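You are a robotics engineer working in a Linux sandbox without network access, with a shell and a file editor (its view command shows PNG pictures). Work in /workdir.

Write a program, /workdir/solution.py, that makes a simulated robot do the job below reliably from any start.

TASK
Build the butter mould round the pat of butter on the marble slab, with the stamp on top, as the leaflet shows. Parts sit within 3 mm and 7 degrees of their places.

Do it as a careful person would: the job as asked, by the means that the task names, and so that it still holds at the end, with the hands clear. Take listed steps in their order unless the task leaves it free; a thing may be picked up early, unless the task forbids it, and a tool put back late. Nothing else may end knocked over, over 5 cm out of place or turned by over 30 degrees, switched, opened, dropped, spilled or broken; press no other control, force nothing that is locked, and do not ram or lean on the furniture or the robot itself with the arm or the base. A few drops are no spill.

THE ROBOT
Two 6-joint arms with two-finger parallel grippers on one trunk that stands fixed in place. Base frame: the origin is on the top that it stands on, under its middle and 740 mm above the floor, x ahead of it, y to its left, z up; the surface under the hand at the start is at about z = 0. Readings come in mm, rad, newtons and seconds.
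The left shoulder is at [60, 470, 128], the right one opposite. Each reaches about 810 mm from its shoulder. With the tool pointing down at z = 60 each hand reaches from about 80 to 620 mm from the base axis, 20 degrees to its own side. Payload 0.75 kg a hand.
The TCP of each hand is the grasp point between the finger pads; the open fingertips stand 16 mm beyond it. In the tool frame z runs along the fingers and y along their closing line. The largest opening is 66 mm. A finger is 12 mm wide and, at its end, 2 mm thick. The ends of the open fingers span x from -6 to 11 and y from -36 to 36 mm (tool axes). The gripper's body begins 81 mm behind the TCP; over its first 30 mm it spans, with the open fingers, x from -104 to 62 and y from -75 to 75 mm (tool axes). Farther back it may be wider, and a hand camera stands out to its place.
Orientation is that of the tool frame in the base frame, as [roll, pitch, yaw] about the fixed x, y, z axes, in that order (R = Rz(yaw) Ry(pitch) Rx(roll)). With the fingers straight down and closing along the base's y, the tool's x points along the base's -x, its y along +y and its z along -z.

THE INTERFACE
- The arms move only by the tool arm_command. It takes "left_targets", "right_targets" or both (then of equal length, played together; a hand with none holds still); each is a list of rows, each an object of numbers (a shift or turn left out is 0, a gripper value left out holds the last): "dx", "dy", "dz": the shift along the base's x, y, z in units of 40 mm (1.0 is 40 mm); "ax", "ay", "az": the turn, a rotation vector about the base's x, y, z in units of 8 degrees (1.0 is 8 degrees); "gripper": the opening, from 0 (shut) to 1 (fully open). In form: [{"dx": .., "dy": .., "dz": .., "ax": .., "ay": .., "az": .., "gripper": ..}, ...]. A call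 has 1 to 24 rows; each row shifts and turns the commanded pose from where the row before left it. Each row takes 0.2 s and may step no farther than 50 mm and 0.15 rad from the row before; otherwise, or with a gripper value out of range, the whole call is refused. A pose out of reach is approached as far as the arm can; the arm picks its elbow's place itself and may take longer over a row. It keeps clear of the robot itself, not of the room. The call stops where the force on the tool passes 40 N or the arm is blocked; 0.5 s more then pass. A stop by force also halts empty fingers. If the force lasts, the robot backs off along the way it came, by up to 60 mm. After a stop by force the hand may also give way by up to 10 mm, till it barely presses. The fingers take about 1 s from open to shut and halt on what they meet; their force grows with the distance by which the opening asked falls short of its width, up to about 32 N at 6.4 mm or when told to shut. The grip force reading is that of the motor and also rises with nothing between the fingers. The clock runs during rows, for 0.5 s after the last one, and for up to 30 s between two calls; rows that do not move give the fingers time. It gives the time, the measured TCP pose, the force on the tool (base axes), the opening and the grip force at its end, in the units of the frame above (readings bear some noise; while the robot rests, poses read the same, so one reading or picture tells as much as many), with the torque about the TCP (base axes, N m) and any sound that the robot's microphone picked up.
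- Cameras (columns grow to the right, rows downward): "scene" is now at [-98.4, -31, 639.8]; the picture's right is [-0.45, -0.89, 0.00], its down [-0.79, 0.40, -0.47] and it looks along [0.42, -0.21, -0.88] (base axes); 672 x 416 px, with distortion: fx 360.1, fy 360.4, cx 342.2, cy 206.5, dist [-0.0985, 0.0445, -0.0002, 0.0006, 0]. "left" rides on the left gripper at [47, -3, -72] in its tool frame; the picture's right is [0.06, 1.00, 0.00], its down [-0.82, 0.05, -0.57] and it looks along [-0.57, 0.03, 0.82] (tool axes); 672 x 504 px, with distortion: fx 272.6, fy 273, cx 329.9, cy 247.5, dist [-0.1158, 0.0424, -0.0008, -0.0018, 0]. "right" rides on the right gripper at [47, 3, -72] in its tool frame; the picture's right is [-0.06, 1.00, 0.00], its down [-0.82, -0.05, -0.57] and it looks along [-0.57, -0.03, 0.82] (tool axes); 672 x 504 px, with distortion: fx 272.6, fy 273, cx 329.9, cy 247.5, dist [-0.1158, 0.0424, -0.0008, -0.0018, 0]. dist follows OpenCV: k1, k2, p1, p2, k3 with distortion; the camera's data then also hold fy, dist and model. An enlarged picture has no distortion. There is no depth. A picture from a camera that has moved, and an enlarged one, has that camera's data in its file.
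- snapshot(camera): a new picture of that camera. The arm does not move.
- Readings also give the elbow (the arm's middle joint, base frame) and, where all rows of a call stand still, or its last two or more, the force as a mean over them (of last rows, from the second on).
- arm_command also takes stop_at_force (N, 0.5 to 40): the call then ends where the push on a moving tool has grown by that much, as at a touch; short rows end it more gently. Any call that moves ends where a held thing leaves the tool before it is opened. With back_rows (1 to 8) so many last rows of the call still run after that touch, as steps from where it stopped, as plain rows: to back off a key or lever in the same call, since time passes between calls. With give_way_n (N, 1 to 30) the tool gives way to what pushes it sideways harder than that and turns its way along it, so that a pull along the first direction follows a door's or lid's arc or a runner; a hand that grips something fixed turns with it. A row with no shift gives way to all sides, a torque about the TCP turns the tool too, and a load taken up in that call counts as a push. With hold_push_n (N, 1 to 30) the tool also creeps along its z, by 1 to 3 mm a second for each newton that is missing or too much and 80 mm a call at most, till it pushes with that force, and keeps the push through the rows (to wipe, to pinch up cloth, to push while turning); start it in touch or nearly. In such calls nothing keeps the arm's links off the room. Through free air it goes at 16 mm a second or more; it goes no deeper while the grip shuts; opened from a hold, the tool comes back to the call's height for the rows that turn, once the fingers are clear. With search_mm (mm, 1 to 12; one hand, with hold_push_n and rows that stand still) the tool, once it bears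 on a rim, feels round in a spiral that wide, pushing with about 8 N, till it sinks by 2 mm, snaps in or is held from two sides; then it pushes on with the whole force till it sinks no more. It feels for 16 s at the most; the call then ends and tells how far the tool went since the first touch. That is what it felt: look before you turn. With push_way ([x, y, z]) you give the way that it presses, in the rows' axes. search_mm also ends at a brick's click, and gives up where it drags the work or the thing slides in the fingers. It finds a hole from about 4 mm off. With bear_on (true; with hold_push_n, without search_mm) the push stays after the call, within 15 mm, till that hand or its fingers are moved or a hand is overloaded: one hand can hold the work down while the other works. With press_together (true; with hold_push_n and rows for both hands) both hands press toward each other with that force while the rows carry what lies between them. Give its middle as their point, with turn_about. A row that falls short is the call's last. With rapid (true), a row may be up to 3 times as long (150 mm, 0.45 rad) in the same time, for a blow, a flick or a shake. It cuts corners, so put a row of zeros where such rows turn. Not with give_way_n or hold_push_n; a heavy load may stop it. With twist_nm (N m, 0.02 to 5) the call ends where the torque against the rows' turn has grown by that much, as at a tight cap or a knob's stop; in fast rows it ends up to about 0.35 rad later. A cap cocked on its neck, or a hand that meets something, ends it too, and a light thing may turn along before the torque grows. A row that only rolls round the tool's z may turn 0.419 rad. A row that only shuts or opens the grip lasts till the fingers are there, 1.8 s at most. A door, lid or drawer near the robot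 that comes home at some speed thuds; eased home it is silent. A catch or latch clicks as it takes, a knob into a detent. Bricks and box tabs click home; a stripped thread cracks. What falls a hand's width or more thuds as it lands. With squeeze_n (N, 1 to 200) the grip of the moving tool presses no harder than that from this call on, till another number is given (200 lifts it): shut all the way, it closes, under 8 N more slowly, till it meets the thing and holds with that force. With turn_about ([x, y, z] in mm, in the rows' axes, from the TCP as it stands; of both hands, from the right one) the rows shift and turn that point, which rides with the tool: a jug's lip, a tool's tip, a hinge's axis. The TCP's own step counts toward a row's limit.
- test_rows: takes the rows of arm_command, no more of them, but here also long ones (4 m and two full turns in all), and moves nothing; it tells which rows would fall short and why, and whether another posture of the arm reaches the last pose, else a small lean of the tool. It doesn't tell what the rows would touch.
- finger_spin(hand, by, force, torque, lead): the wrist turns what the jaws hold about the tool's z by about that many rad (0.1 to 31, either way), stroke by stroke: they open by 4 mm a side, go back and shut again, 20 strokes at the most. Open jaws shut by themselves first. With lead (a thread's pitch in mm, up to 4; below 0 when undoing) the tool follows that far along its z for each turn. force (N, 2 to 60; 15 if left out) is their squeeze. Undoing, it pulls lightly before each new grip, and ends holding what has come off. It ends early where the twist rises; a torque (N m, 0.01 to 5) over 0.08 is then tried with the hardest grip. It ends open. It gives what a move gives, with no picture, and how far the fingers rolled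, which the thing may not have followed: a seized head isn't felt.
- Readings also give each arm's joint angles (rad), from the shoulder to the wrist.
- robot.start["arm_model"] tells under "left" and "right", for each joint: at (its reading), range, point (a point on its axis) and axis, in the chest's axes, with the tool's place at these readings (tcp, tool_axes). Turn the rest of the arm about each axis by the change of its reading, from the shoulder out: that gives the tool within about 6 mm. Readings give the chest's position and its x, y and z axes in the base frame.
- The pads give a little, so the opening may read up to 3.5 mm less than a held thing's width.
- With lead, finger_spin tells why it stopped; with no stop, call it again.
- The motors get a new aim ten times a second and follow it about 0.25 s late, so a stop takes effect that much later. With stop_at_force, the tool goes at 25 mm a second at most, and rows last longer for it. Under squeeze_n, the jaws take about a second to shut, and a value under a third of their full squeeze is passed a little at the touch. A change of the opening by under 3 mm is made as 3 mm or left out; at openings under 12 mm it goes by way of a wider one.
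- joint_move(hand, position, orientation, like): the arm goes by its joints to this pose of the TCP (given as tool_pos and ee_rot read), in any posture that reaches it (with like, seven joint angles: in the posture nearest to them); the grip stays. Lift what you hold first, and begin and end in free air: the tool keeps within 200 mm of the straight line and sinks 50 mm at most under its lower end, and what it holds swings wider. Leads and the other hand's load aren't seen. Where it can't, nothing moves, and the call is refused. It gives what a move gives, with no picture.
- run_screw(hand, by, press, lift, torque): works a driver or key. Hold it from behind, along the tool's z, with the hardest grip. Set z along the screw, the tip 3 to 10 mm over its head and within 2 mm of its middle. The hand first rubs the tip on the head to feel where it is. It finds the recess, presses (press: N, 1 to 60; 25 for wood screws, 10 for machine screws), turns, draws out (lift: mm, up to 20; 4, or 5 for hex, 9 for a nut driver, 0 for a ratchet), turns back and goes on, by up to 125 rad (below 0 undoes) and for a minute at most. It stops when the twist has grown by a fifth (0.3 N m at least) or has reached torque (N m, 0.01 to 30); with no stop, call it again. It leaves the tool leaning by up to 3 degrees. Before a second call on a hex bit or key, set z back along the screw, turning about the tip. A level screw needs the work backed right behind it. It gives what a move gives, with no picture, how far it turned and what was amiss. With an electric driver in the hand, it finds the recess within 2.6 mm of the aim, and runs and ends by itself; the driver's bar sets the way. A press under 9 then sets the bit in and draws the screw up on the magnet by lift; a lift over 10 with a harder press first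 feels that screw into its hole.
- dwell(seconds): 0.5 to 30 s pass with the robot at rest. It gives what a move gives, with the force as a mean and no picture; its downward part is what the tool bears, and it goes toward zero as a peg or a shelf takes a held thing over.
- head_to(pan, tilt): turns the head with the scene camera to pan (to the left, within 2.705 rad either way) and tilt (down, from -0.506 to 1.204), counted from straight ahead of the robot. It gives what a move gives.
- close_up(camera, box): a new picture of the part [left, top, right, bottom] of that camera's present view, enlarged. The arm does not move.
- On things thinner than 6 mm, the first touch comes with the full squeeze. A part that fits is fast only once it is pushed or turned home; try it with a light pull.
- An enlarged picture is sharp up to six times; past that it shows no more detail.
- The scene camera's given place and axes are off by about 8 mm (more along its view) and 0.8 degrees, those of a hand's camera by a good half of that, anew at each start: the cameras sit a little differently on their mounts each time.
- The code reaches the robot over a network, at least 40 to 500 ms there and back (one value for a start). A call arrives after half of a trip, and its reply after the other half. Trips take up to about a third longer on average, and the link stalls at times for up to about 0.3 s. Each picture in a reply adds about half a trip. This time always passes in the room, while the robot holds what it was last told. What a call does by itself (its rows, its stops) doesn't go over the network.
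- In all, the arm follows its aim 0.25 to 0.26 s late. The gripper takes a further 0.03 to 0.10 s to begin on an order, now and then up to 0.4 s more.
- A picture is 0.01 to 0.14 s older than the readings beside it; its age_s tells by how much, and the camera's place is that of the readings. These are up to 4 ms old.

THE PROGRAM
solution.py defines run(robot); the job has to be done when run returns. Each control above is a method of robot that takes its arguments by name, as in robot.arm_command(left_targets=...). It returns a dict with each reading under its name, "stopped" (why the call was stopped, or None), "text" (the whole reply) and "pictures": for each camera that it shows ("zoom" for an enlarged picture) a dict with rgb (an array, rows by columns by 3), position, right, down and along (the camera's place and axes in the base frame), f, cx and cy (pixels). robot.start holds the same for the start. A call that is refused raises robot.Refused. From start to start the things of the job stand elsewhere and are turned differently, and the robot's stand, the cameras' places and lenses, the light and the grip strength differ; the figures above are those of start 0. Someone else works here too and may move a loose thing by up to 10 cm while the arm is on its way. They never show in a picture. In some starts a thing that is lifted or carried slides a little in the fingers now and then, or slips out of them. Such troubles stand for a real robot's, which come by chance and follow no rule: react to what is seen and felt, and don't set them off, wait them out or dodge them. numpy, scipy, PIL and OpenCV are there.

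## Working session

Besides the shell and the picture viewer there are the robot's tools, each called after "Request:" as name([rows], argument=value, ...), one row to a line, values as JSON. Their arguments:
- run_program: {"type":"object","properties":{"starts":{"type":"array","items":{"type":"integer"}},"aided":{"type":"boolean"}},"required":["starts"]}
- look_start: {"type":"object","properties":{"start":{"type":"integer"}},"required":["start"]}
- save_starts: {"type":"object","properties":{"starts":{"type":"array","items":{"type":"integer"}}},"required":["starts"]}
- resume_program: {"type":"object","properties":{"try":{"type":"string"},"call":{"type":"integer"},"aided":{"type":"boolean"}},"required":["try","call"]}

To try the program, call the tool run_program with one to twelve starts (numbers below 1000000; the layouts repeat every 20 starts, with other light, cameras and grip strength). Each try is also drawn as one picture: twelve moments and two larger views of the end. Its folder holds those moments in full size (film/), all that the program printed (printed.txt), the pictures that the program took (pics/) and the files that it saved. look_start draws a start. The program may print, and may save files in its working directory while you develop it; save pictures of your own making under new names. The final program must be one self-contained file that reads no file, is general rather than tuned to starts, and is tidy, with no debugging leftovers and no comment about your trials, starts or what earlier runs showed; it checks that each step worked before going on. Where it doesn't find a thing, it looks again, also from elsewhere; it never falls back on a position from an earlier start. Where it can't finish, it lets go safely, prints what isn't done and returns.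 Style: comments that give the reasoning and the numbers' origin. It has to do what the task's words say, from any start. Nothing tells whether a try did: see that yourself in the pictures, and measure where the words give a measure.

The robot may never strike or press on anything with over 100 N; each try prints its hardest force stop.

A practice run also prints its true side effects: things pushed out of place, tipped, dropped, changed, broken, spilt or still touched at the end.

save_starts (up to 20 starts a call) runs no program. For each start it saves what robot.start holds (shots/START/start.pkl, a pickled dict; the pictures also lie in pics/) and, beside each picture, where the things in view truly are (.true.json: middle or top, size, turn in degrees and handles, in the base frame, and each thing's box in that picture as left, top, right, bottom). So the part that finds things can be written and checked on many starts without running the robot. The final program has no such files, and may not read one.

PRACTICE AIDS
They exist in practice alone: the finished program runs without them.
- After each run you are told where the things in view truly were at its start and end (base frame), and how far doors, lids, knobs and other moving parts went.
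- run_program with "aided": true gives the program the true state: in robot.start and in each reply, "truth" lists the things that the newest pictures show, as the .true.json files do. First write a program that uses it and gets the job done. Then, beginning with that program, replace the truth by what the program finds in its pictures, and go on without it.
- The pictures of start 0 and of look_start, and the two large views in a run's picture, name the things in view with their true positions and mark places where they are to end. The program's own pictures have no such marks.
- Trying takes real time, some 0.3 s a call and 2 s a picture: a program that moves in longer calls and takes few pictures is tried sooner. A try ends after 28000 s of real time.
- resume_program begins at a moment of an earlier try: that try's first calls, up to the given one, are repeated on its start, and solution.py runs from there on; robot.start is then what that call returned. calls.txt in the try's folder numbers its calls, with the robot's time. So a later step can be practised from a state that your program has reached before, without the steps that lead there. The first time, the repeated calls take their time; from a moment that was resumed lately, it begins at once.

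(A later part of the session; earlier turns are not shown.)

View /tmp/m0.png

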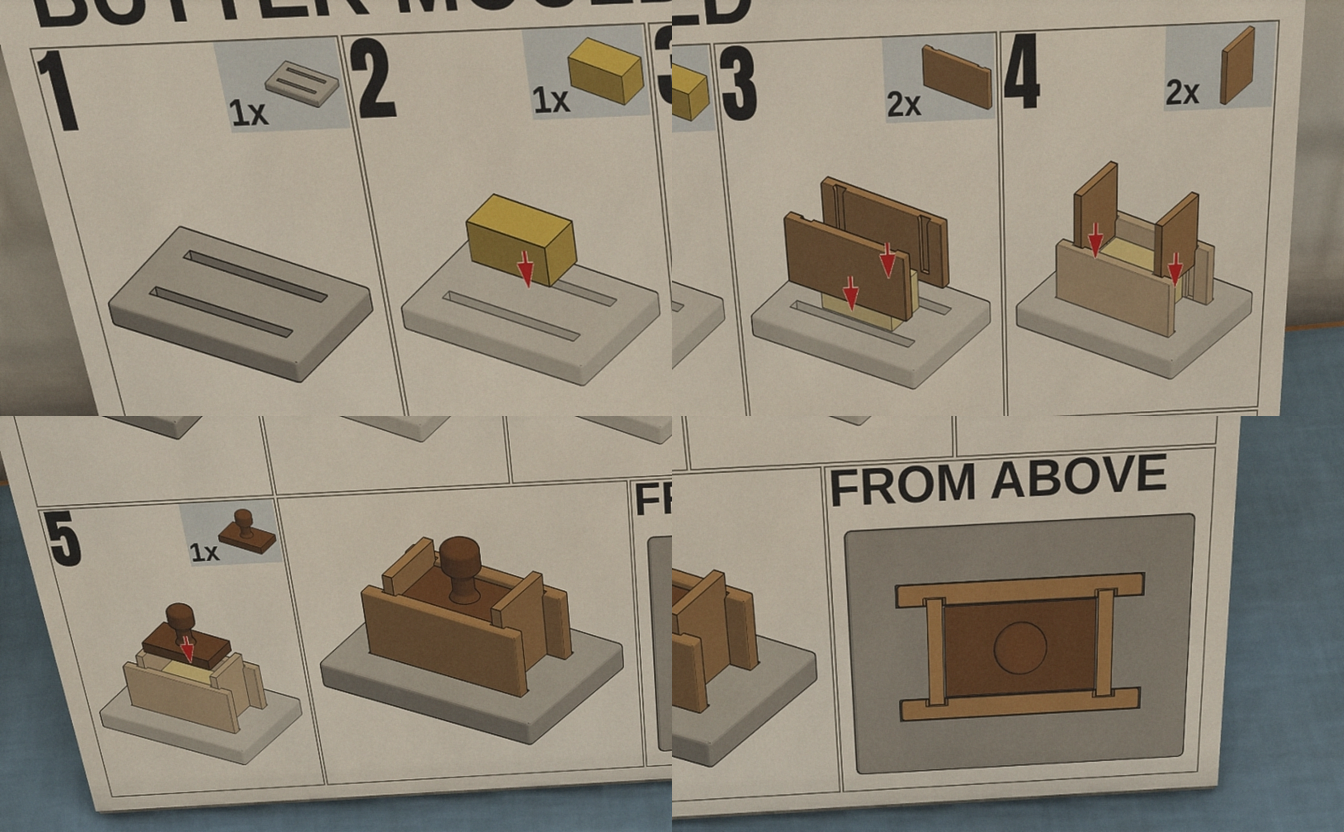

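View /tmp/m1.png

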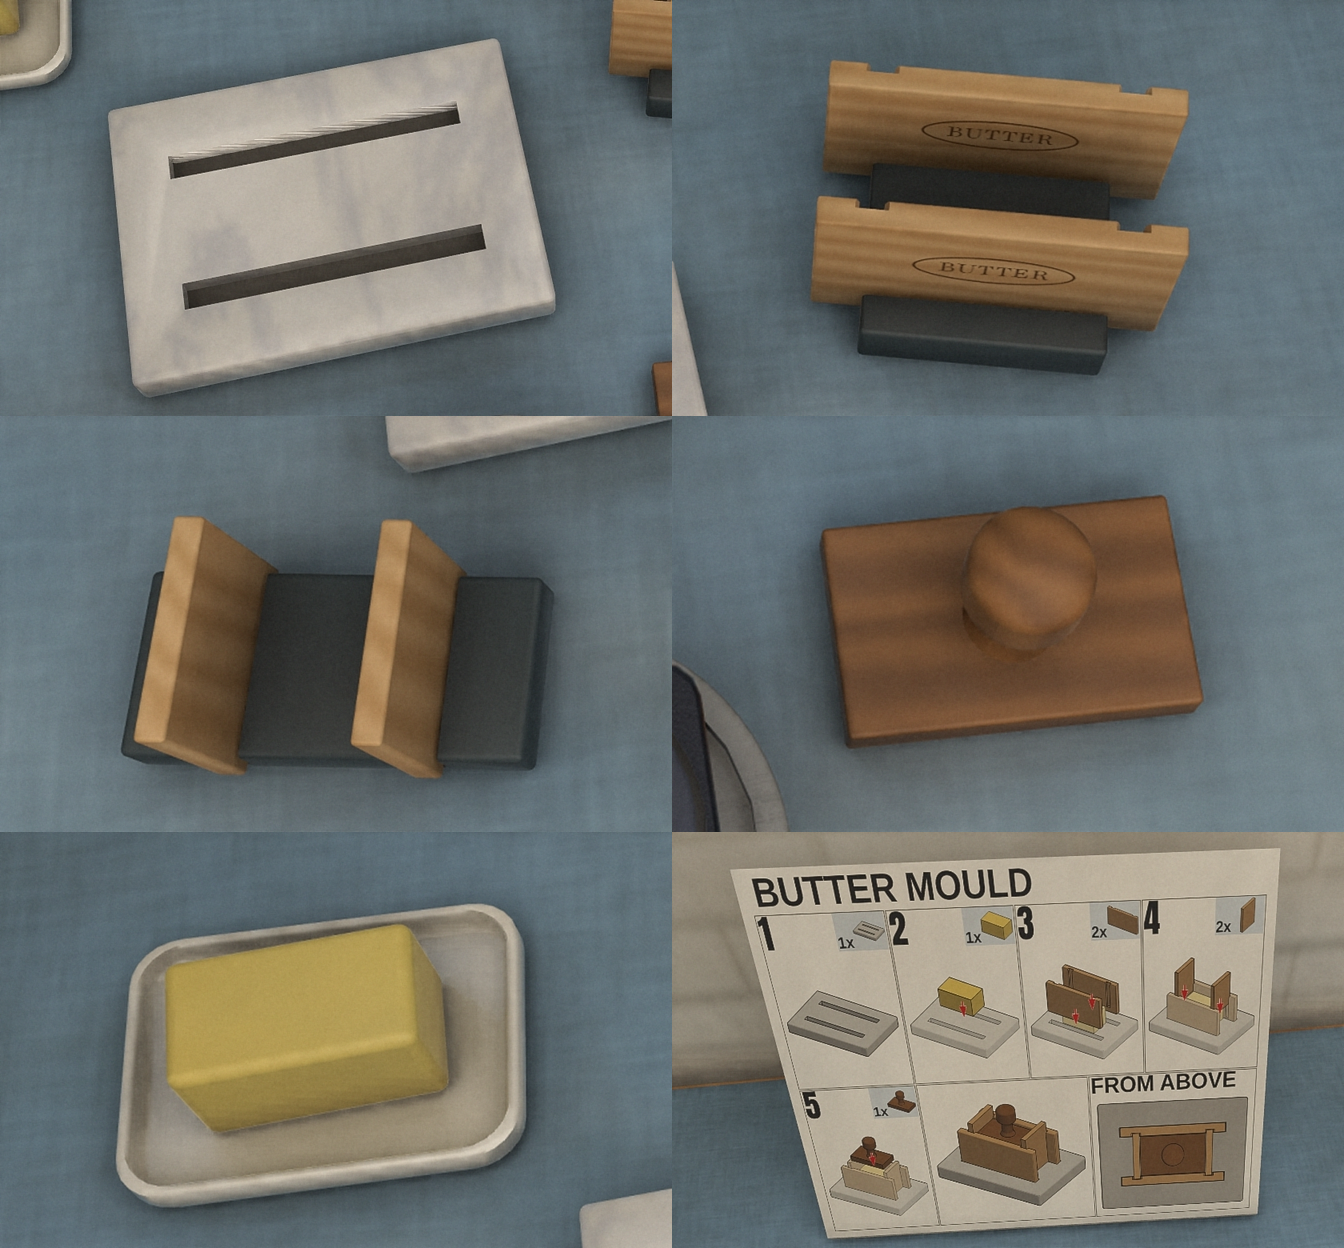

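View /workdir/runs/003_start5/film.png

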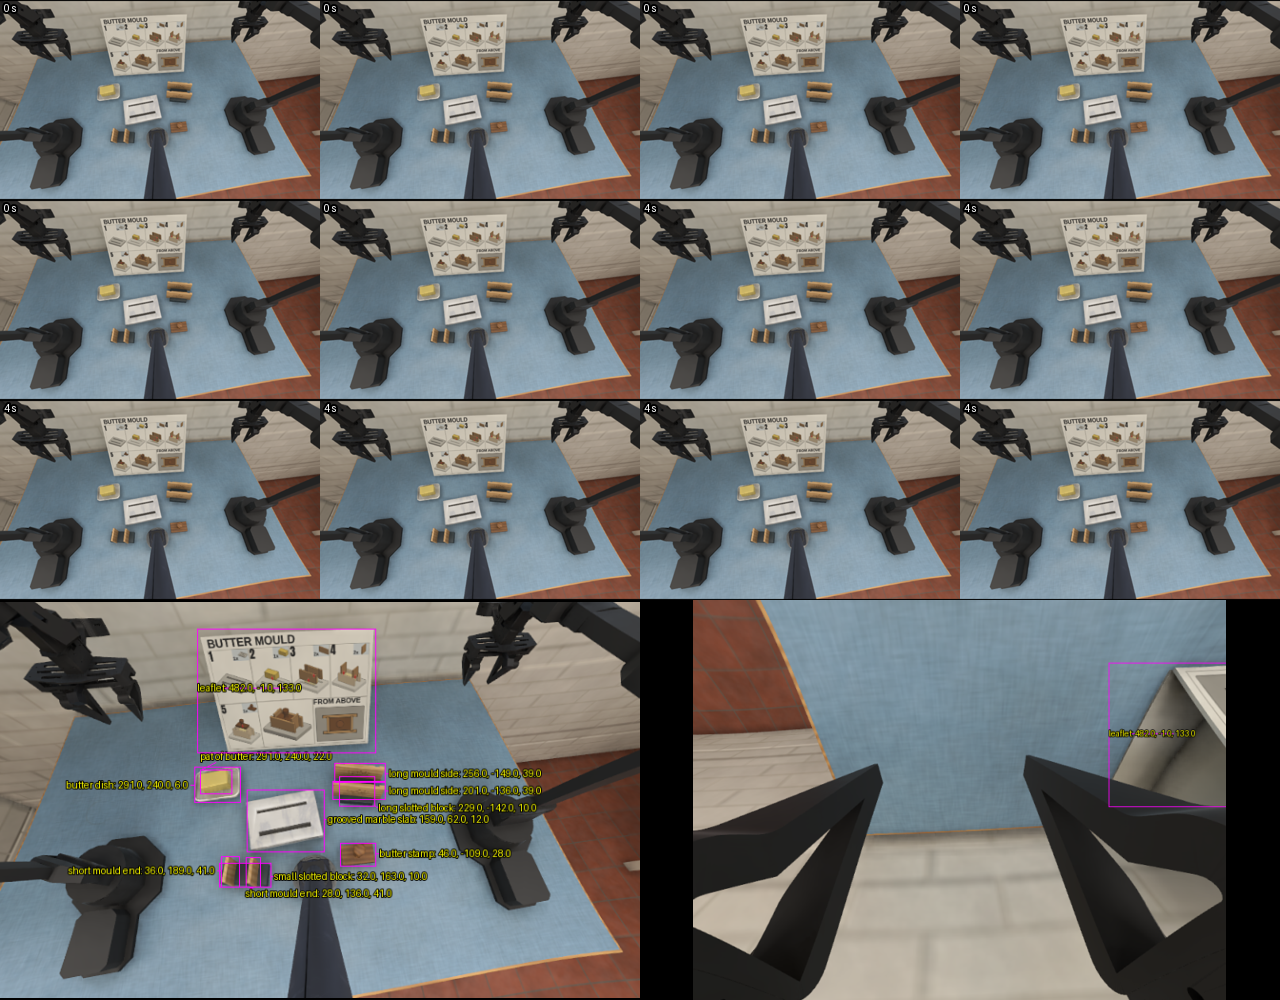

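```bash
cd /workdir; cat > solution.py <<'E'
import numpy as np, pickle, time, os
def run(robot):
    print(os.getcwd(), os.listdir('.'), os.cpu_count())
    def show(tag,r,t0):
        print(tag, 'real %.1f'%(time.time()-t0), r['t'], r['right_tool_pos'], r['right_ee_rot'], r['right_joint angles'], r['right_force'], r['stopped'], list(r.get('pictures',{}).keys()))
    t0=time.time(); r=robot.arm_command(right_targets=[{}]); show('zero',r,t0); print(r['text'])
    t0=time.time(); r=robot.arm_command(right_targets=[dict(dx=-0.5,dy=1.0)]*8); show('go',r,t0)
    for d in ('dx','dz'):
      for s in (1,-1):
        for i in range(6):
            t0=time.time(); r=robot.arm_command(right_targets=[{d:s*2/40}]); show(d+str(s),r,t0)
    t0=time.time(); r=robot.dwell(seconds=2); show('dwell',r,t0); print(r['text'])
    r=robot.test_rows(right_targets=[dict(dx=3,dy=6),dict(dy=6)]); print(r)
    t0=time.time(); r=robot.snapshot(camera='right'); print(time.time()-t0, r['text'], r.keys())
    t0=time.time(); r=robot.close_up(camera='right',box=[200,100,424,268]); print(time.time()-t0, r['text'], r.keys(), r['pictures']['zoom']['rgb'].shape)
    t0=time.time(); r=robot.close_up(camera='right',box=[200,100,300,400]); print(time.time()-t0, r['text'], r.keys(), {k:(v if k!='rgb' else v.shape) for k,v in r['pictures']['zoom'].items()})
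    t0=time.time(); r=robot.head_to(pan=0,tilt=1.1); print(time.time()-t0, r['text'], r.keys())
E
```

```text
(no output)
```

Request:
run_program(starts=[5])

```text
start 5: the program ran to its end; ended at 32 s after 32 calls; force stops 0; side effects: none; picture: runs/004_start5/film.png
truly, at the start (base frame, mm): grooved marble slab middle [159.0, 62.0, 12.0], turned -86.0 degrees; long mould side middle [201.0, -136.0, 39.0], turned -103.0 degrees; short mould end middle [36.0, 189.0, 41.0], turned -99.0 degrees; long mould side middle [256.0, -149.0, 39.0], turned -103.0 degrees; short mould end middle [28.0, 136.0, 41.0], turned -99.0 degrees; pat of butter middle [291.0, 240.0, 22.0], turned -85.0 degrees; butter stamp middle [46.0, -109.0, 28.0], turned -92.0 degrees; butter dish middle [291.0, 240.0, 6.0], turned -89.0 degrees; long slotted block middle [229.0, -142.0, 10.0], turned -103.0 degrees; leaflet middle [482.0, -1.0, 133.0], turned -94.0 degrees; small slotted block middle [32.0, 163.0, 10.0], turned -99.0 degrees
truly, at the end (base frame, mm): grooved marble slab middle [159.0, 62.0, 12.0], turned -86.0 degrees; long mould side middle [201.0, -136.0, 39.0], turned -103.0 degrees; short mould end middle [36.0, 189.0, 41.0], turned -99.0 degrees; long mould side middle [256.0, -149.0, 39.0], turned -103.0 degrees; short mould end middle [28.0, 136.0, 41.0], turned -99.0 degrees; pat of butter middle [291.0, 240.0, 22.0], turned -85.0 degrees; butter stamp middle [46.0, -109.0, 28.0], turned -92.0 degrees; long slotted block middle [229.0, -142.0, 10.0], turned -103.0 degrees; butter dish middle [291.0, 240.0, 6.0], turned -89.0 degrees; leaflet middle [482.0, -1.0, 133.0], turned -94.0 degrees; small slotted block middle [32.0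, 163.0, 10.0], turned -99.0 degrees
09, -3.141]
right_force: [1.6, 2.5, 1.7]
right_mean force: [1.93, 3.73, 1.9]
right_wrist_torque: [-0.13, 0.07, -0.01]
right_width: 65.9
right_grip_force: 0.0
right_joint angles: [1.068, 0.042, 0.0, 1.609, -0.003, 1.517, 1.068]
right_elbow: [95.2, -406.9, 424.8]
chest position: [0.1, -0.0, 128.0]
chest axes: [[1.0, 0.0, 0.0], [0.0, 1.0, 0.0], [0.0, 0.0, 1.0]]
head pan, tilt: [-0.129, 1.121]
{'stopped': None, 'text': 'right hand would fall short: row 1, 2 (row 1: the arm is stretched; short by 97.0 mm and 0.0 rad; no clear posture reaches the last pose from here)', 'right hand would fall short': 'row 1, 2 (row 1: the arm is stretched; short by 97.0 mm and 0.0 rad; no clear posture reaches the last pose from here)', 'pictures': {}}
0.7067675590515137 taken dict_keys(['stopped', 'text', 'taken', 'pictures'])
0.6477611064910889 2.86 times; it has an f, cx and cy of its own dict_keys(['stopped', 'text', '2.86 times; it has an f, cx and cy of its own', 'pictures']) (506, 672, 3)
0.6518778800964355 1.60 times; it has an f, cx and cy of its own dict_keys(['stopped', 'text', '1.60 times; it has an f, cx and cy of its own', 'pictures']) {'position': array([ 190.4, -145.2,  273.8]), 'right': array([ 0.0593,  0.9979, -0.0231]), 'down': array([ 0.8223, -0.0357,  0.5679]), 'along': array([ 0.5659, -0.0527, -0.8228]), 'f': 436.4, 'cx': 469.4, 'cy': 247.8, 'age_s': 0.051, 'rgb': (506, 672, 3)}
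0.8438327312469482 t: 31.9
left_tool_pos: [326.4, 347.5, 259.8]
left_ee_rot: [3.14, -0.01, 3.141]
left_force: [0.8, -0.3, 0.6]
left_wrist_torque: [0.07, 0.01, 0.05]
left_width: 65.9
left_grip_force: 0.1
left_joint angles: [0.429, -0.208, 0.0, 1.693, 0.003, 1.667, 0.429]
left_elbow: [57.0, 471.1, 434.0]
right_tool_pos: [236.8, -149.5, 201.6]
right_ee_rot: [-3.117, -0.009, -3.141]
right_force: [1.3, 2.7, 1.3]
right_wrist_torque: [-0.08, 0.08, 0.01]
right_width: 65.9
right_grip_force: 0.0
right_joint angles: [1.068, 0.042, 0.0, 1.609, -0.003, 1.515, 1.068]
right_elbow: [95.2, -406.9, 424.8]
chest position: [0.1, -0.0, 128.0]
chest axes: [[1.0, 0.0, 0.0], [0.0, 1.0, 0.0], [0.0, 0.0, 1.0]]
head pan, tilt: [-0.002, 1.1] dict_keys(['stopped', 'text', 't', 'left_tool_pos', 'left_ee_rot', 'left_force', 'left_wrist_torque', 'left_width', 'left_grip_force', 'left_joint angles', 'left_elbow', 'right_tool_pos', 'right_ee_rot', 'right_force', 'right_wrist_torque', 'right_width', 'right_grip_force', 'right_joint angles', 'right_elbow', 'chest position', 'chest axes', 'head pan, tilt', 'pictures'])
```

```bash
cd /workdir; head -30 runs/004_start5/printed.txt | cut -c1-260; sed -n 30,48p runs/004_start5/printed.txt | cut -c1-260; ls runs/004_start5/pics | wc -l
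```

```text
/workdir/runs/004_start5 ['.link', 'solution.py', 'printed.txt', 'pics'] 2
zero real 0.7 0.9 [395.5, -469.9, 203.3] [-3.139, -0.014, 3.141] [0.002, -0.066, 0.0, 1.731, -0.003, 1.491, 0.002] [0.7, 0.2, 0.5] None []
t: 0.9
left_tool_pos: [327.0, 346.9, 260.4]
left_ee_rot: [3.138, -0.01, 3.14]
left_force: [2.7, -2.1, 2.6]
left_mean force: [2.15, -1.7, 1.95]
left_wrist_torque: [0.09, 0.09, 0.01]
left_width: 65.9
left_grip_force: 0.1
left_joint angles: [0.431, -0.204, 0.0, 1.688, 0.002, 1.67, 0.429]
left_elbow: [58.0, 471.0, 434.0]
right_tool_pos: [395.5, -469.9, 203.3]
right_ee_rot: [-3.139, -0.014, 3.141]
right_force: [0.7, 0.2, 0.5]
right_mean force: [1.18, -0.2, 0.65]
right_wrist_torque: [0.04, 0.07, 0.01]
right_width: 65.9
right_grip_force: 0.1
right_joint angles: [0.002, -0.066, 0.0, 1.731, -0.003, 1.491, 0.002]
right_elbow: [99.9, -470.1, 431.1]
right joints allow a turn about the tool's z of: [2.967, -2.967]
chest position: [0.1, -0.0, 128.0]
chest axes: [[1.0, 0.0, 0.0], [0.0, 1.0, 0.0], [0.0, 0.0, 1.0]]
head pan, tilt: [-0.129, 1.121]
go real 1.7 3.2 [235.3, -151.5, 201.8] [-3.124, -0.007, -3.138] [1.07, 0.03, 0.0, 1.623, -0.002, 1.508, 1.065] [-2.4, -4.3, -2.3] None []
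dx1 real 0.7 4.2 [236.1, -150.1, 202.1] [-3.124, -0.007, -3.138] [1.07, 0.035, 0.0, 1.616, -0.002, 1.51, 1.066] [-2.3, -4.3, -2.8] None []
dx1 real 0.7 5.2 [237.7, -150.1, 201.9] [-3.124, -0.007, -3.14] [1.065, 0.037, 0.0, 1.613, -0.002, 1.51, 1.063] [-3.5, -2.9, -2.0] None []
dx1 real 1.0 6.1 [240.1, -150.5, 202.0] [-3.124, -0.007, 3.141] [1.058, 0.04, 0.0, 1.609, -0.002, 1.511, 1.058] [-2.5, -4.2, -2.5] None []
dx1 real 0.7 7.1 [241.6, -150.7, 201.9] [-3.124, -0.007, 3.141] [1.056, 0.042, 0.0, 1.607, -0.002, 1.511, 1.054] [-2.6, -5.0, -3.3] None []
dx1 real 0.7 7.1 [241.6, -150.7, 201.9] [-3.124, -0.007, 3.141] [1.056, 0.042, 0.0, 1.607, -0.002, 1.511, 1.054] [-2.6, -5.0, -3.3] None []
dx1 real 0.7 8.0 [243.8, -151.1, 201.7] [-3.124, -0.007, 3.141] [1.049, 0.044, 0.0, 1.606, -0.003, 1.511, 1.049] [-2.4, -4.4, -2.0] None []
dx1 real 0.7 9.1 [245.2, -151.1, 201.7] [-3.124, -0.007, 3.141] [1.045, 0.047, 0.0, 1.604, -0.003, 1.511, 1.045] [-1.9, -4.9, -2.6] None []
dx-1 real 0.7 10.1 [246.0, -150.8, 202.4] [-3.124, -0.007, 3.141] [1.045, 0.047, 0.0, 1.599, -0.003, 1.513, 1.044] [-1.2, -3.1, -1.1] None []
dx-1 real 0.7 11.0 [244.7, -150.2, 202.2] [-3.124, -0.005, 3.141] [1.049, 0.047, 0.0, 1.599, -0.003, 1.513, 1.049] [0.6, 0.2, 0.5] None []
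dx-1 real 1.0 12.0 [243.5, -149.8, 202.4] [-3.124, -0.005, 3.141] [1.052, 0.047, 0.0, 1.599, -0.003, 1.513, 1.052] [-0.1, 0.7, 0.3] None []
dx-1 real 0.7 12.9 [241.8, -148.9, 202.3] [-3.124, -0.007, -3.141] [1.058, 0.047, 0.0, 1.6, -0.003, 1.513, 1.058] [2.3, 4.1, 1.4] None []
dx-1 real 0.7 13.9 [239.7, -149.0, 200.7] [-3.119, -0.009, 3.141] [1.061, 0.047, 0.0, 1.606, -0.003, 1.513, 1.061] [2.0, 4.3, 2.2] None []
dx-1 real 0.7 14.9 [237.6, -148.7, 200.1] [-3.117, -0.009, 3.141] [1.066, 0.047, 0.0, 1.607, -0.003, 1.513, 1.066] [1.7, 4.3, 1.7] None []
dz1 real 0.7 15.8 [237.5, -149.6, 199.7] [-3.114, -0.01, 3.141] [1.066, 0.047, 0.0, 1.609, -0.003, 1.515, 1.066] [0.0, 1.7, -1.1] None []
dz1 real 0.7 16.8 [237.0, -150.1, 199.9] [-3.11, -0.012, 3.142] [1.068, 0.045, 0.0, 1.609, -0.003, 1.52, 1.066] [0.8, 0.1, -2.8] None []
dz1 real 0.9 17.7 [236.3, -150.6, 201.4] [-3.109, -0.014, -3.142] [1.068, 0.045, 0.0, 1.606, -0.003, 1.527, 1.066] [0.7, -0.3, -3.0] None []
dz1 real 0.7 18.7 [236.5, -150.3, 203.7] [-3.109, -0.014, -3.142] [1.068, 0.045, 0.0, 1.599, -0.003, 1.534, 1.066] [-0.4, -0.7, -3.5] None []
dz1 real 0.7 19.7 [236.6, -150.4, 205.7] [-3.109, -0.014, -3.142] [1.068, 0.045, 0.0, 1.592, -0.003, 1.541, 1.066] [0.9, -0.2, -3.7] None []
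dz1 real 0.7 20.6 [236.7, -150.2, 207.8] [-3.11, -0.014, -3.142] [1.068, 0.045, 0.0, 1.585, -0.003, 1.546, 1.068] [-0.1, -1.2, -2.8] None []
dz-1 real 0.7 21.6 [236.8, -150.2, 208.0] [-3.11, -0.012, 3.142] [1.068, 0.045, 0.0, 1.585, -0.003, 1.546, 1.068] [1.5, 2.4, 0.5] None []
dz-1 real 0.7 22.5 [237.3, -149.0, 208.0] [-3.115, -0.011, 3.141] [1.068, 0.044, 0.0, 1.585, -0.003, 1.541, 1.068] [2.2, 3.5, 1.2] None []
dz-1 real 0.8 23.5 [237.2, -148.8, 207.0] [-3.117, -0.009, -3.141] [1.068, 0.044, 0.0, 1.588, -0.003, 1.536, 1.068] [2.3, 4.2, 1.8] None []
dz-1 real 0.7 24.5 [237.3, -148.8, 205.0] [-3.117, -0.009, -3.141] [1.068, 0.044, 0.0, 1.595, -0.003, 1.529, 1.066] [2.6, 4.1, 1.8] None []
12
```

```bash
mkdir -p /workdir/dev; cd /workdir; cat > dev/xlib.py <<'E'
import numpy as np, pickle
from scipy.spatial.transform import Rotation as Rot
def rv(v): return Rot.from_rotvec(v).as_matrix()
def lg(R): return Rot.from_matrix(R).as_rotvec()
def down(yaw,tilt=0,roll=0):
    # tool's -x points along yaw (deg); tilt: fingers lean toward -x (outward)
    return rv([0,0,np.radians(yaw)])@rv([np.radians(roll),0,0])@rv([0,-np.radians(tilt),0])@np.diag([-1.,1,-1])
class X:
    def __init__(s,robot):
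        s.r=robot; s.last=robot.start; s.log=[]
        s.cmd={h:s.pose(h) for h in('left','right')}
    def pose(s,h): return np.array(s.last[h+'_tool_pos']),Rot.from_euler('xyz',s.last[h+'_ee_rot']).as_matrix()
    def go(s,h,p,R=None,g=None,step=30,still=1,**kw):
        p0,R0=s.cmd[h]; p=np.array(p,float); R=R0 if R is None else R
        w=lg(R@R0.T); n=int(max(1,np.ceil(np.linalg.norm(p-p0)/step),np.ceil(np.linalg.norm(w)/0.14)))
        row=dict(zip(('dx','dy','dz'),map(float,(p-p0)/n/40))); row.update(zip(('ax','ay','az'),map(float,np.degrees(w)/n/8)))
        if g is not None: row['gripper']=g
        rows=[row]*n+[{}]*still
        for i in range(0,len(rows),24):
            s.last=s.r.arm_command(**{h+'_targets':rows[i:i+24]},**kw)
            if s.last['stopped']: print('STOP',s.last['stopped'])
        s.cmd[h]=(p,R)
        s.log.append(dict(kind='move',h=h,cmd=(p,R),r=s.last))
        return s.last
    def snap(s,cam,tag=''):
        r=s.r.snapshot(camera=cam); p=r['pictures'][cam]
        s.log.append(dict(kind='pic',cam=cam,tag=tag,pic=p,r=s.last,cmd=dict(s.cmd),truth=r.get('truth'))); return p
    def zoom(s,cam,box,tag=''):
        r=s.r.close_up(camera=cam,box=[float(b) for b in box]); p=r['pictures']['zoom']
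        s.log.append(dict(kind='pic',cam=cam,tag=tag,pic=p,r=s.last,box=box,cmd=dict(s.cmd),truth=r.get('truth'))); return p
    def save(s): pickle.dump(dict(log=s.log,start=s.r.start),open('log.pkl','wb'))
def proj(p,X):
    d=np.array(X,float)-p['position']; x,y,z=d@p['right'],d@p['down'],d@p['along']
    x=x/z;y=y/z
    if 'dist' in p:
        k1,k2,p1,p2,k3=p['dist']; r2=x*x+y*y; k=1+k1*r2+k2*r2*r2
        x,y=x*k+2*p1*x*y+p2*(r2+2*x*x),y*k+p1*(r2+2*y*y)+2*p2*x*y
    return np.stack([p['f']*x+p['cx'],p.get('fy',p['f'])*y+p['cy']],-1)
E
cat > solution.py <<'E'
import sys; sys.path.insert(0,'/workdir/dev')
from xlib import *
def run(robot):
    x=X(robot)
    def look(h,tgt,yaw,tilt,dist,tag,zs=(2.5,)):
        R=down(yaw,tilt)
        cam=np.array([47,3 if h=='right' else -3,-72.]); ax=np.array([-0.57,0,0.82])
        # the target sits a little above the picture's middle, clear of the fingers
        d=np.array([-np.sin(np.radians(20)),0,np.cos(np.radians(20))])
        p=np.array(tgt)-R@(cam+d*dist)
        x.go(h,p,R,still=3)
        pic=x.snap(h,tag)
        u=proj(pic,tgt)
        for z in zs:
            x.zoom(h,[u[0]-336/z,max(0,u[1]-252/z),u[0]+336/z,max(0,u[1]-252/z)+504/z],tag)
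    look('right',[159,62,24],4,-20,220,'slab',(2.2,))
    look('right',[159,62,24],94,-20,200,'slab',(2,))
    look('right',[159,62,24],50,10,200,'slab',(2,))
    look('right',[229,-142,70],-13,-20,170,'long',(2,))
    look('right',[229,-142,70],77,-20,170,'long',(2,))
    look('right',[229,-142,50],150,15,210,'long',(2.5,))
    look('right',[229,-142,50],100,15,210,'long',(2.5,))
    look('right',[46,-109,30],100,25,200,'stamp',(3.5,))
    look('right',[46,-109,30],150,0,200,'stamp',(3.5,))
    x.go('right',[250,-150,200],down(90))
    x.go('right',[250,-150,150],down(0),still=3)
    s=x.snap('scene','grip')
    u=proj(s,[250,-150,220]); x.zoom('scene',[u[0]-100,u[1]-62,u[0]+100,u[1]+62],'grip')
    look('left',[291,240,30],-30,0,200,'butter',(3,))
    look('left',[291,240,30],-90,20,200,'butter',(3,))
    look('left',[32,163,60],-90,20,200,'short',(2.5,))
    look('left',[32,163,60],-150,-10,190,'short',(2.5,))
    x.go('left',[250,200,200],down(-90))
    x.go('left',[250,130,200],down(-90,45),still=3)
    p=x.snap('left','grip'); u=proj(p,[250,-150,220]); x.zoom('left',[u[0]-170,max(u[1]-128,0),u[0]+170,max(u[1]-128,0)+255],'grip')
    x.go('right',[250,-150,150],down(90),still=3)
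    p=x.snap('left','grip'); x.zoom('left',[u[0]-170,max(u[1]-128,0),u[0]+170,max(u[1]-128,0)+255],'grip')
    for g in (1,0.68,0.4,0.17,0):
        x.go('right',[250,-150,150],g=g,still=6); x.snap('right','fingers'); print(g,x.last['right_width'],x.last['right_grip_force'])
    x.save()
E
```

```text
(no output)
```

Request:
run_program(starts=[5], aided=true)

```text
start 5: the program ran to its end; ended at 81 s after 60 calls; force stops 0; side effects: none; picture: runs/005_start5/film.png
truly, at the start (base frame, mm): grooved marble slab middle [159.0, 62.0, 12.0], turned -86.0 degrees; long mould side middle [201.0, -136.0, 39.0], turned -103.0 degrees; short mould end middle [36.0, 189.0, 41.0], turned -99.0 degrees; long mould side middle [256.0, -149.0, 39.0], turned -103.0 degrees; short mould end middle [28.0, 136.0, 41.0], turned -99.0 degrees; pat of butter middle [291.0, 240.0, 22.0], turned -85.0 degrees; butter stamp middle [46.0, -109.0, 28.0], turned -92.0 degrees; butter dish middle [291.0, 240.0, 6.0], turned -89.0 degrees; long slotted block middle [229.0, -142.0, 10.0], turned -103.0 degrees; leaflet middle [482.0, -1.0, 133.0], turned -94.0 degrees; small slotted block middle [32.0, 163.0, 10.0], turned -99.0 degrees
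truly, at the end (base frame, mm): grooved marble slab middle [159.0, 62.0, 12.0], turned -86.0 degrees; long mould side middle [201.0, -136.0, 39.0], turned -103.0 degrees; short mould end middle [36.0, 189.0, 41.0], turned -99.0 degrees; long mould side middle [256.0, -149.0, 39.0], turned -103.0 degrees; short mould end middle [28.0, 136.0, 41.0], turned -99.0 degrees; pat of butter middle [291.0, 240.0, 22.0], turned -85.0 degrees; butter stamp middle [46.0, -109.0, 28.0], turned -92.0 degrees; long slotted block middle [229.0, -142.0, 10.0], turned -103.0 degrees; butter dish middle [291.0, 240.0, 6.0], turned -89.0 degrees; leaflet middle [482.0, -1.0, 133.0], turned -94.0 degrees; small slotted block middle [32.0, 163.0, 10.0], turned -99.0 degrees
1 65.9 0.1
0.68 45.0 0.0
0.4 25.9 0.1
0.17 11.2 0.1
0 0.0 20.5
```

```bash
cd /workdir; cat > dev/mont.py <<'E'
import sys, numpy as np, cv2
def mont(ims,cols,out,scale=1):
    h=max(i.shape[0] for i in ims); w=max(i.shape[1] for i in ims)
    rows=(len(ims)+cols-1)//cols
    W=np.zeros((h*rows,w*cols,3),np.uint8)
    for k,i in enumerate(ims): W[(k//cols)*h:(k//cols)*h+i.shape[0],(k%cols)*w:(k%cols)*w+i.shape[1]]=i
    if scale!=1: W=cv2.resize(W,None,fx=scale,fy=scale,interpolation=cv2.INTER_AREA)
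    cv2.imwrite(out,W[...,::-1])
E
python3 -c "
import sys,pickle; sys.path.insert(0,'dev')
from mont import mont
L=[e for e in pickle.load(open('runs/005_start5/log.pkl','rb'))['log'] if e['kind']=='pic']
for i,e in enumerate(L): print(i,e['cam'],e['tag'],round(e['pic']['f']),end='; ')
mont([L[i]['pic']['rgb'] for i in (1,3,7,9,11,13)],2,'/tmp/m0.png')
mont([L[i]['pic']['rgb'] for i in (15,19,29,31,33,36)],2,'/tmp/m1.png')
"
```

```text
0 right slab 273; 1 right slab 557; 2 right slab 273; 3 right slab 504; 4 right slab 273; 5 right slab 504; 6 right long 273; 7 right long 507; 8 right long 273; 9 right long 503; 10 right long 273; 11 right long 648; 12 right long 273; 13 right long 640; 14 right stamp 273; 15 right stamp 915; 16 right stamp 273; 17 right stamp 925; 18 scene grip 275; 19 scene grip 882; 20 left butter 273; 21 left butter 777; 22 left butter 273; 23 left butter 777; 24 left short 273; 25 left short 642; 26 left short 273; 27 left short 641; 28 left grip 273; 29 left grip 499; 30 left grip 273; 31 left grip 499; 32 right fingers 273; 33 right fingers 273; 34 right fingers 273; 35 right fingers 273; 36 right fingers 273; 
```

View /tmp/m0.png

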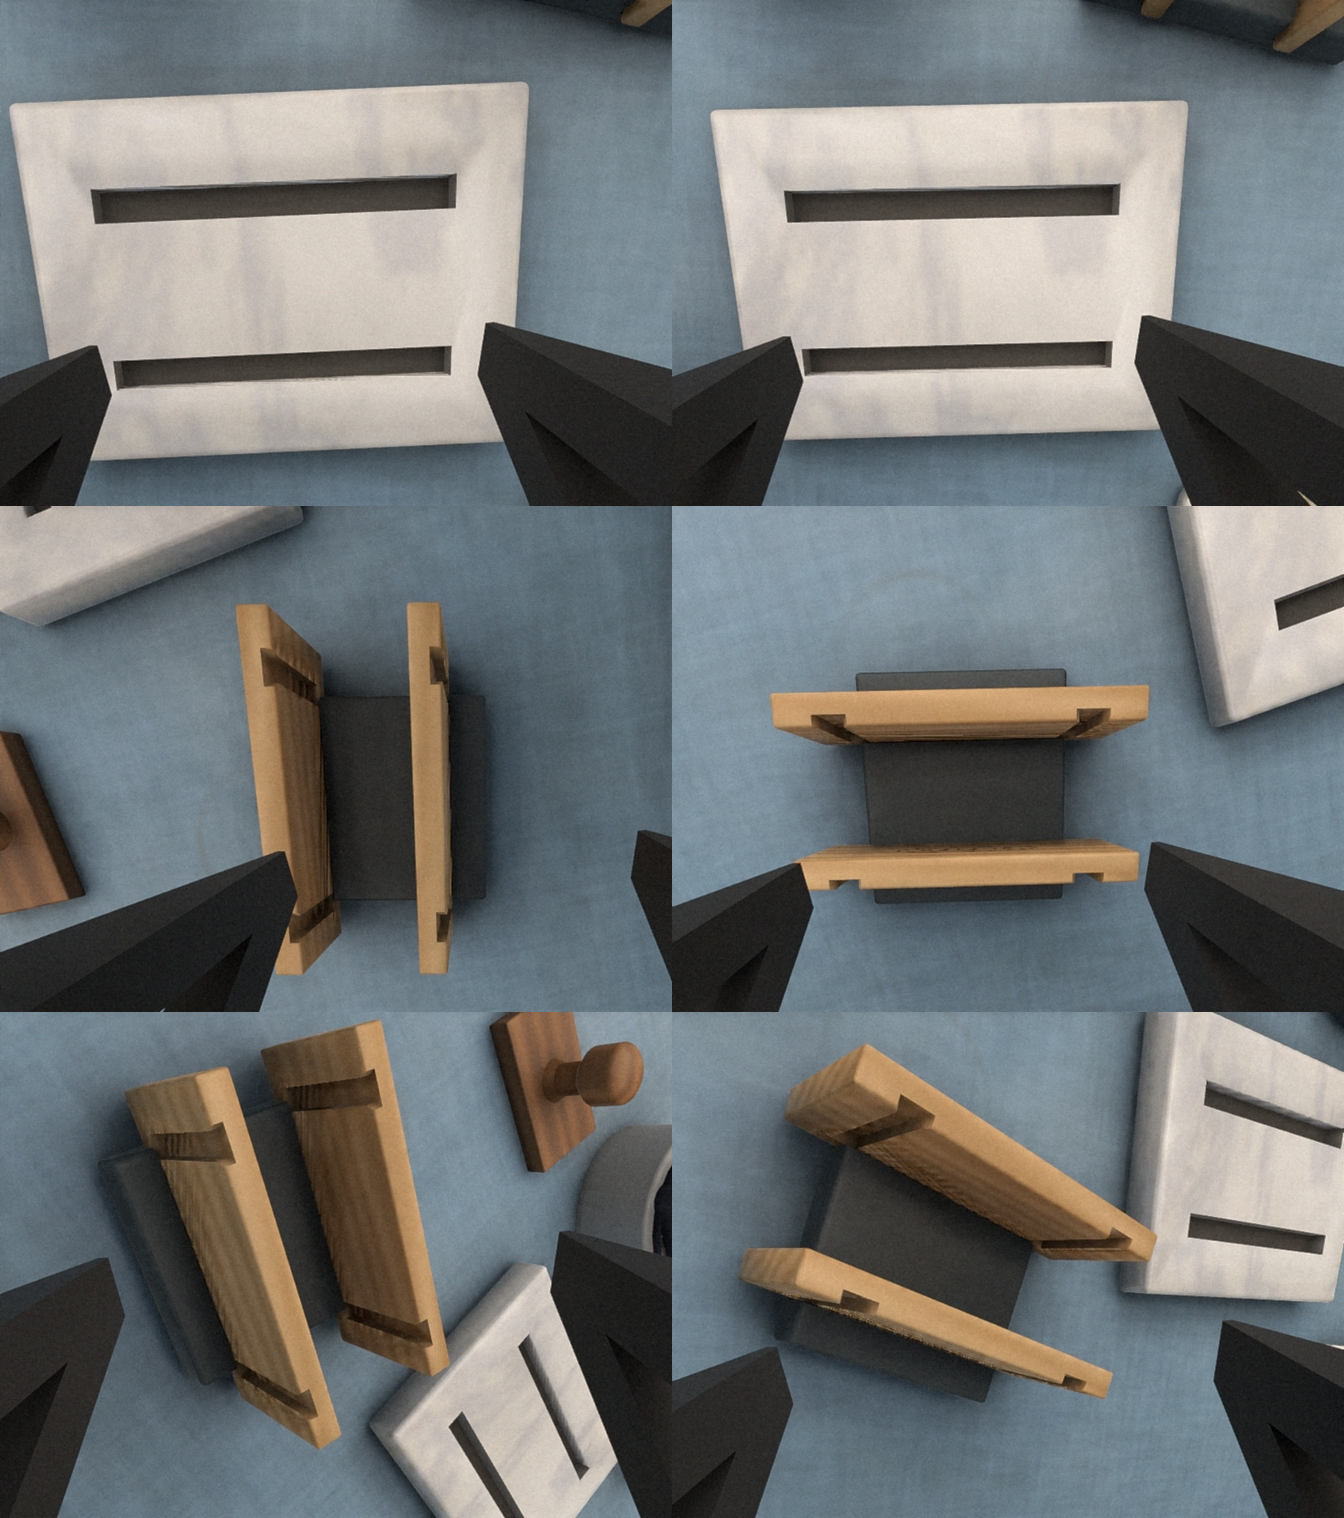

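View /tmp/m1.png

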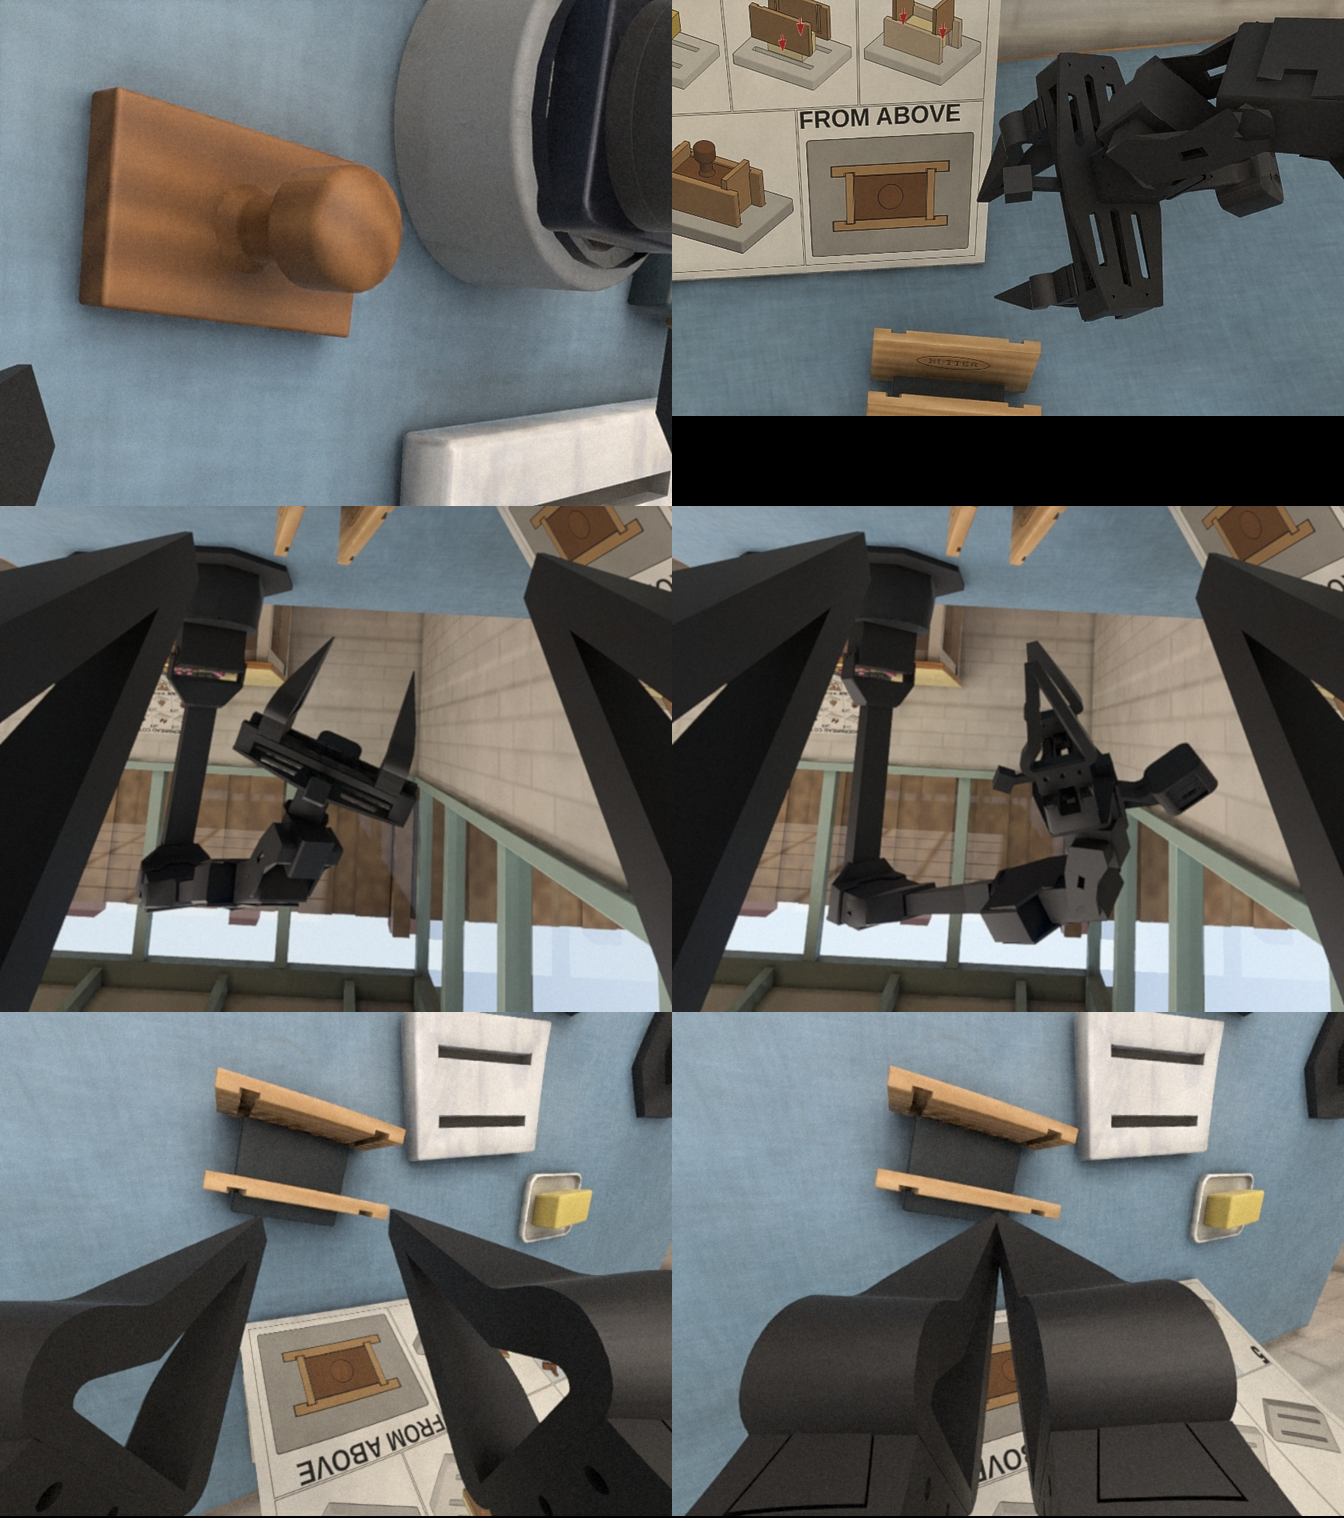

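```bash
cd /workdir; python3 -c "
import sys,pickle,cv2,numpy as np; sys.path.insert(0,'dev')
from mont import mont
L=[e for e in pickle.load(open('runs/005_start5/log.pkl','rb'))['log'] if e['kind']=='pic']
ims=[]
for i in (32,34,36):
    im=L[i]['pic']['rgb'][180:].astype(float); im=(255*(im/255)**0.6).astype(np.uint8)
    im=cv2.resize(im,None,fx=1.6,fy=1.6)
    for x in range(0,672,50): cv2.line(im,(int(x*1.6),0),(int(x*1.6),999),(0,255,0),1); cv2.putText(im,str(x),(int(x*1.6)+2,12),0,0.4,(255,0,0))
    for y in range(200,504,50): cv2.line(im,(0,int((y-180)*1.6)),(1999,int((y-180)*1.6)),(0,255,0),1); cv2.putText(im,str(y),(2,int((y-180)*1.6)-2),0,0.4,(255,0,0))
    ims.append(im)
mont(ims,1,'/tmp/m0.png')
"
```

```text
(no output)
```

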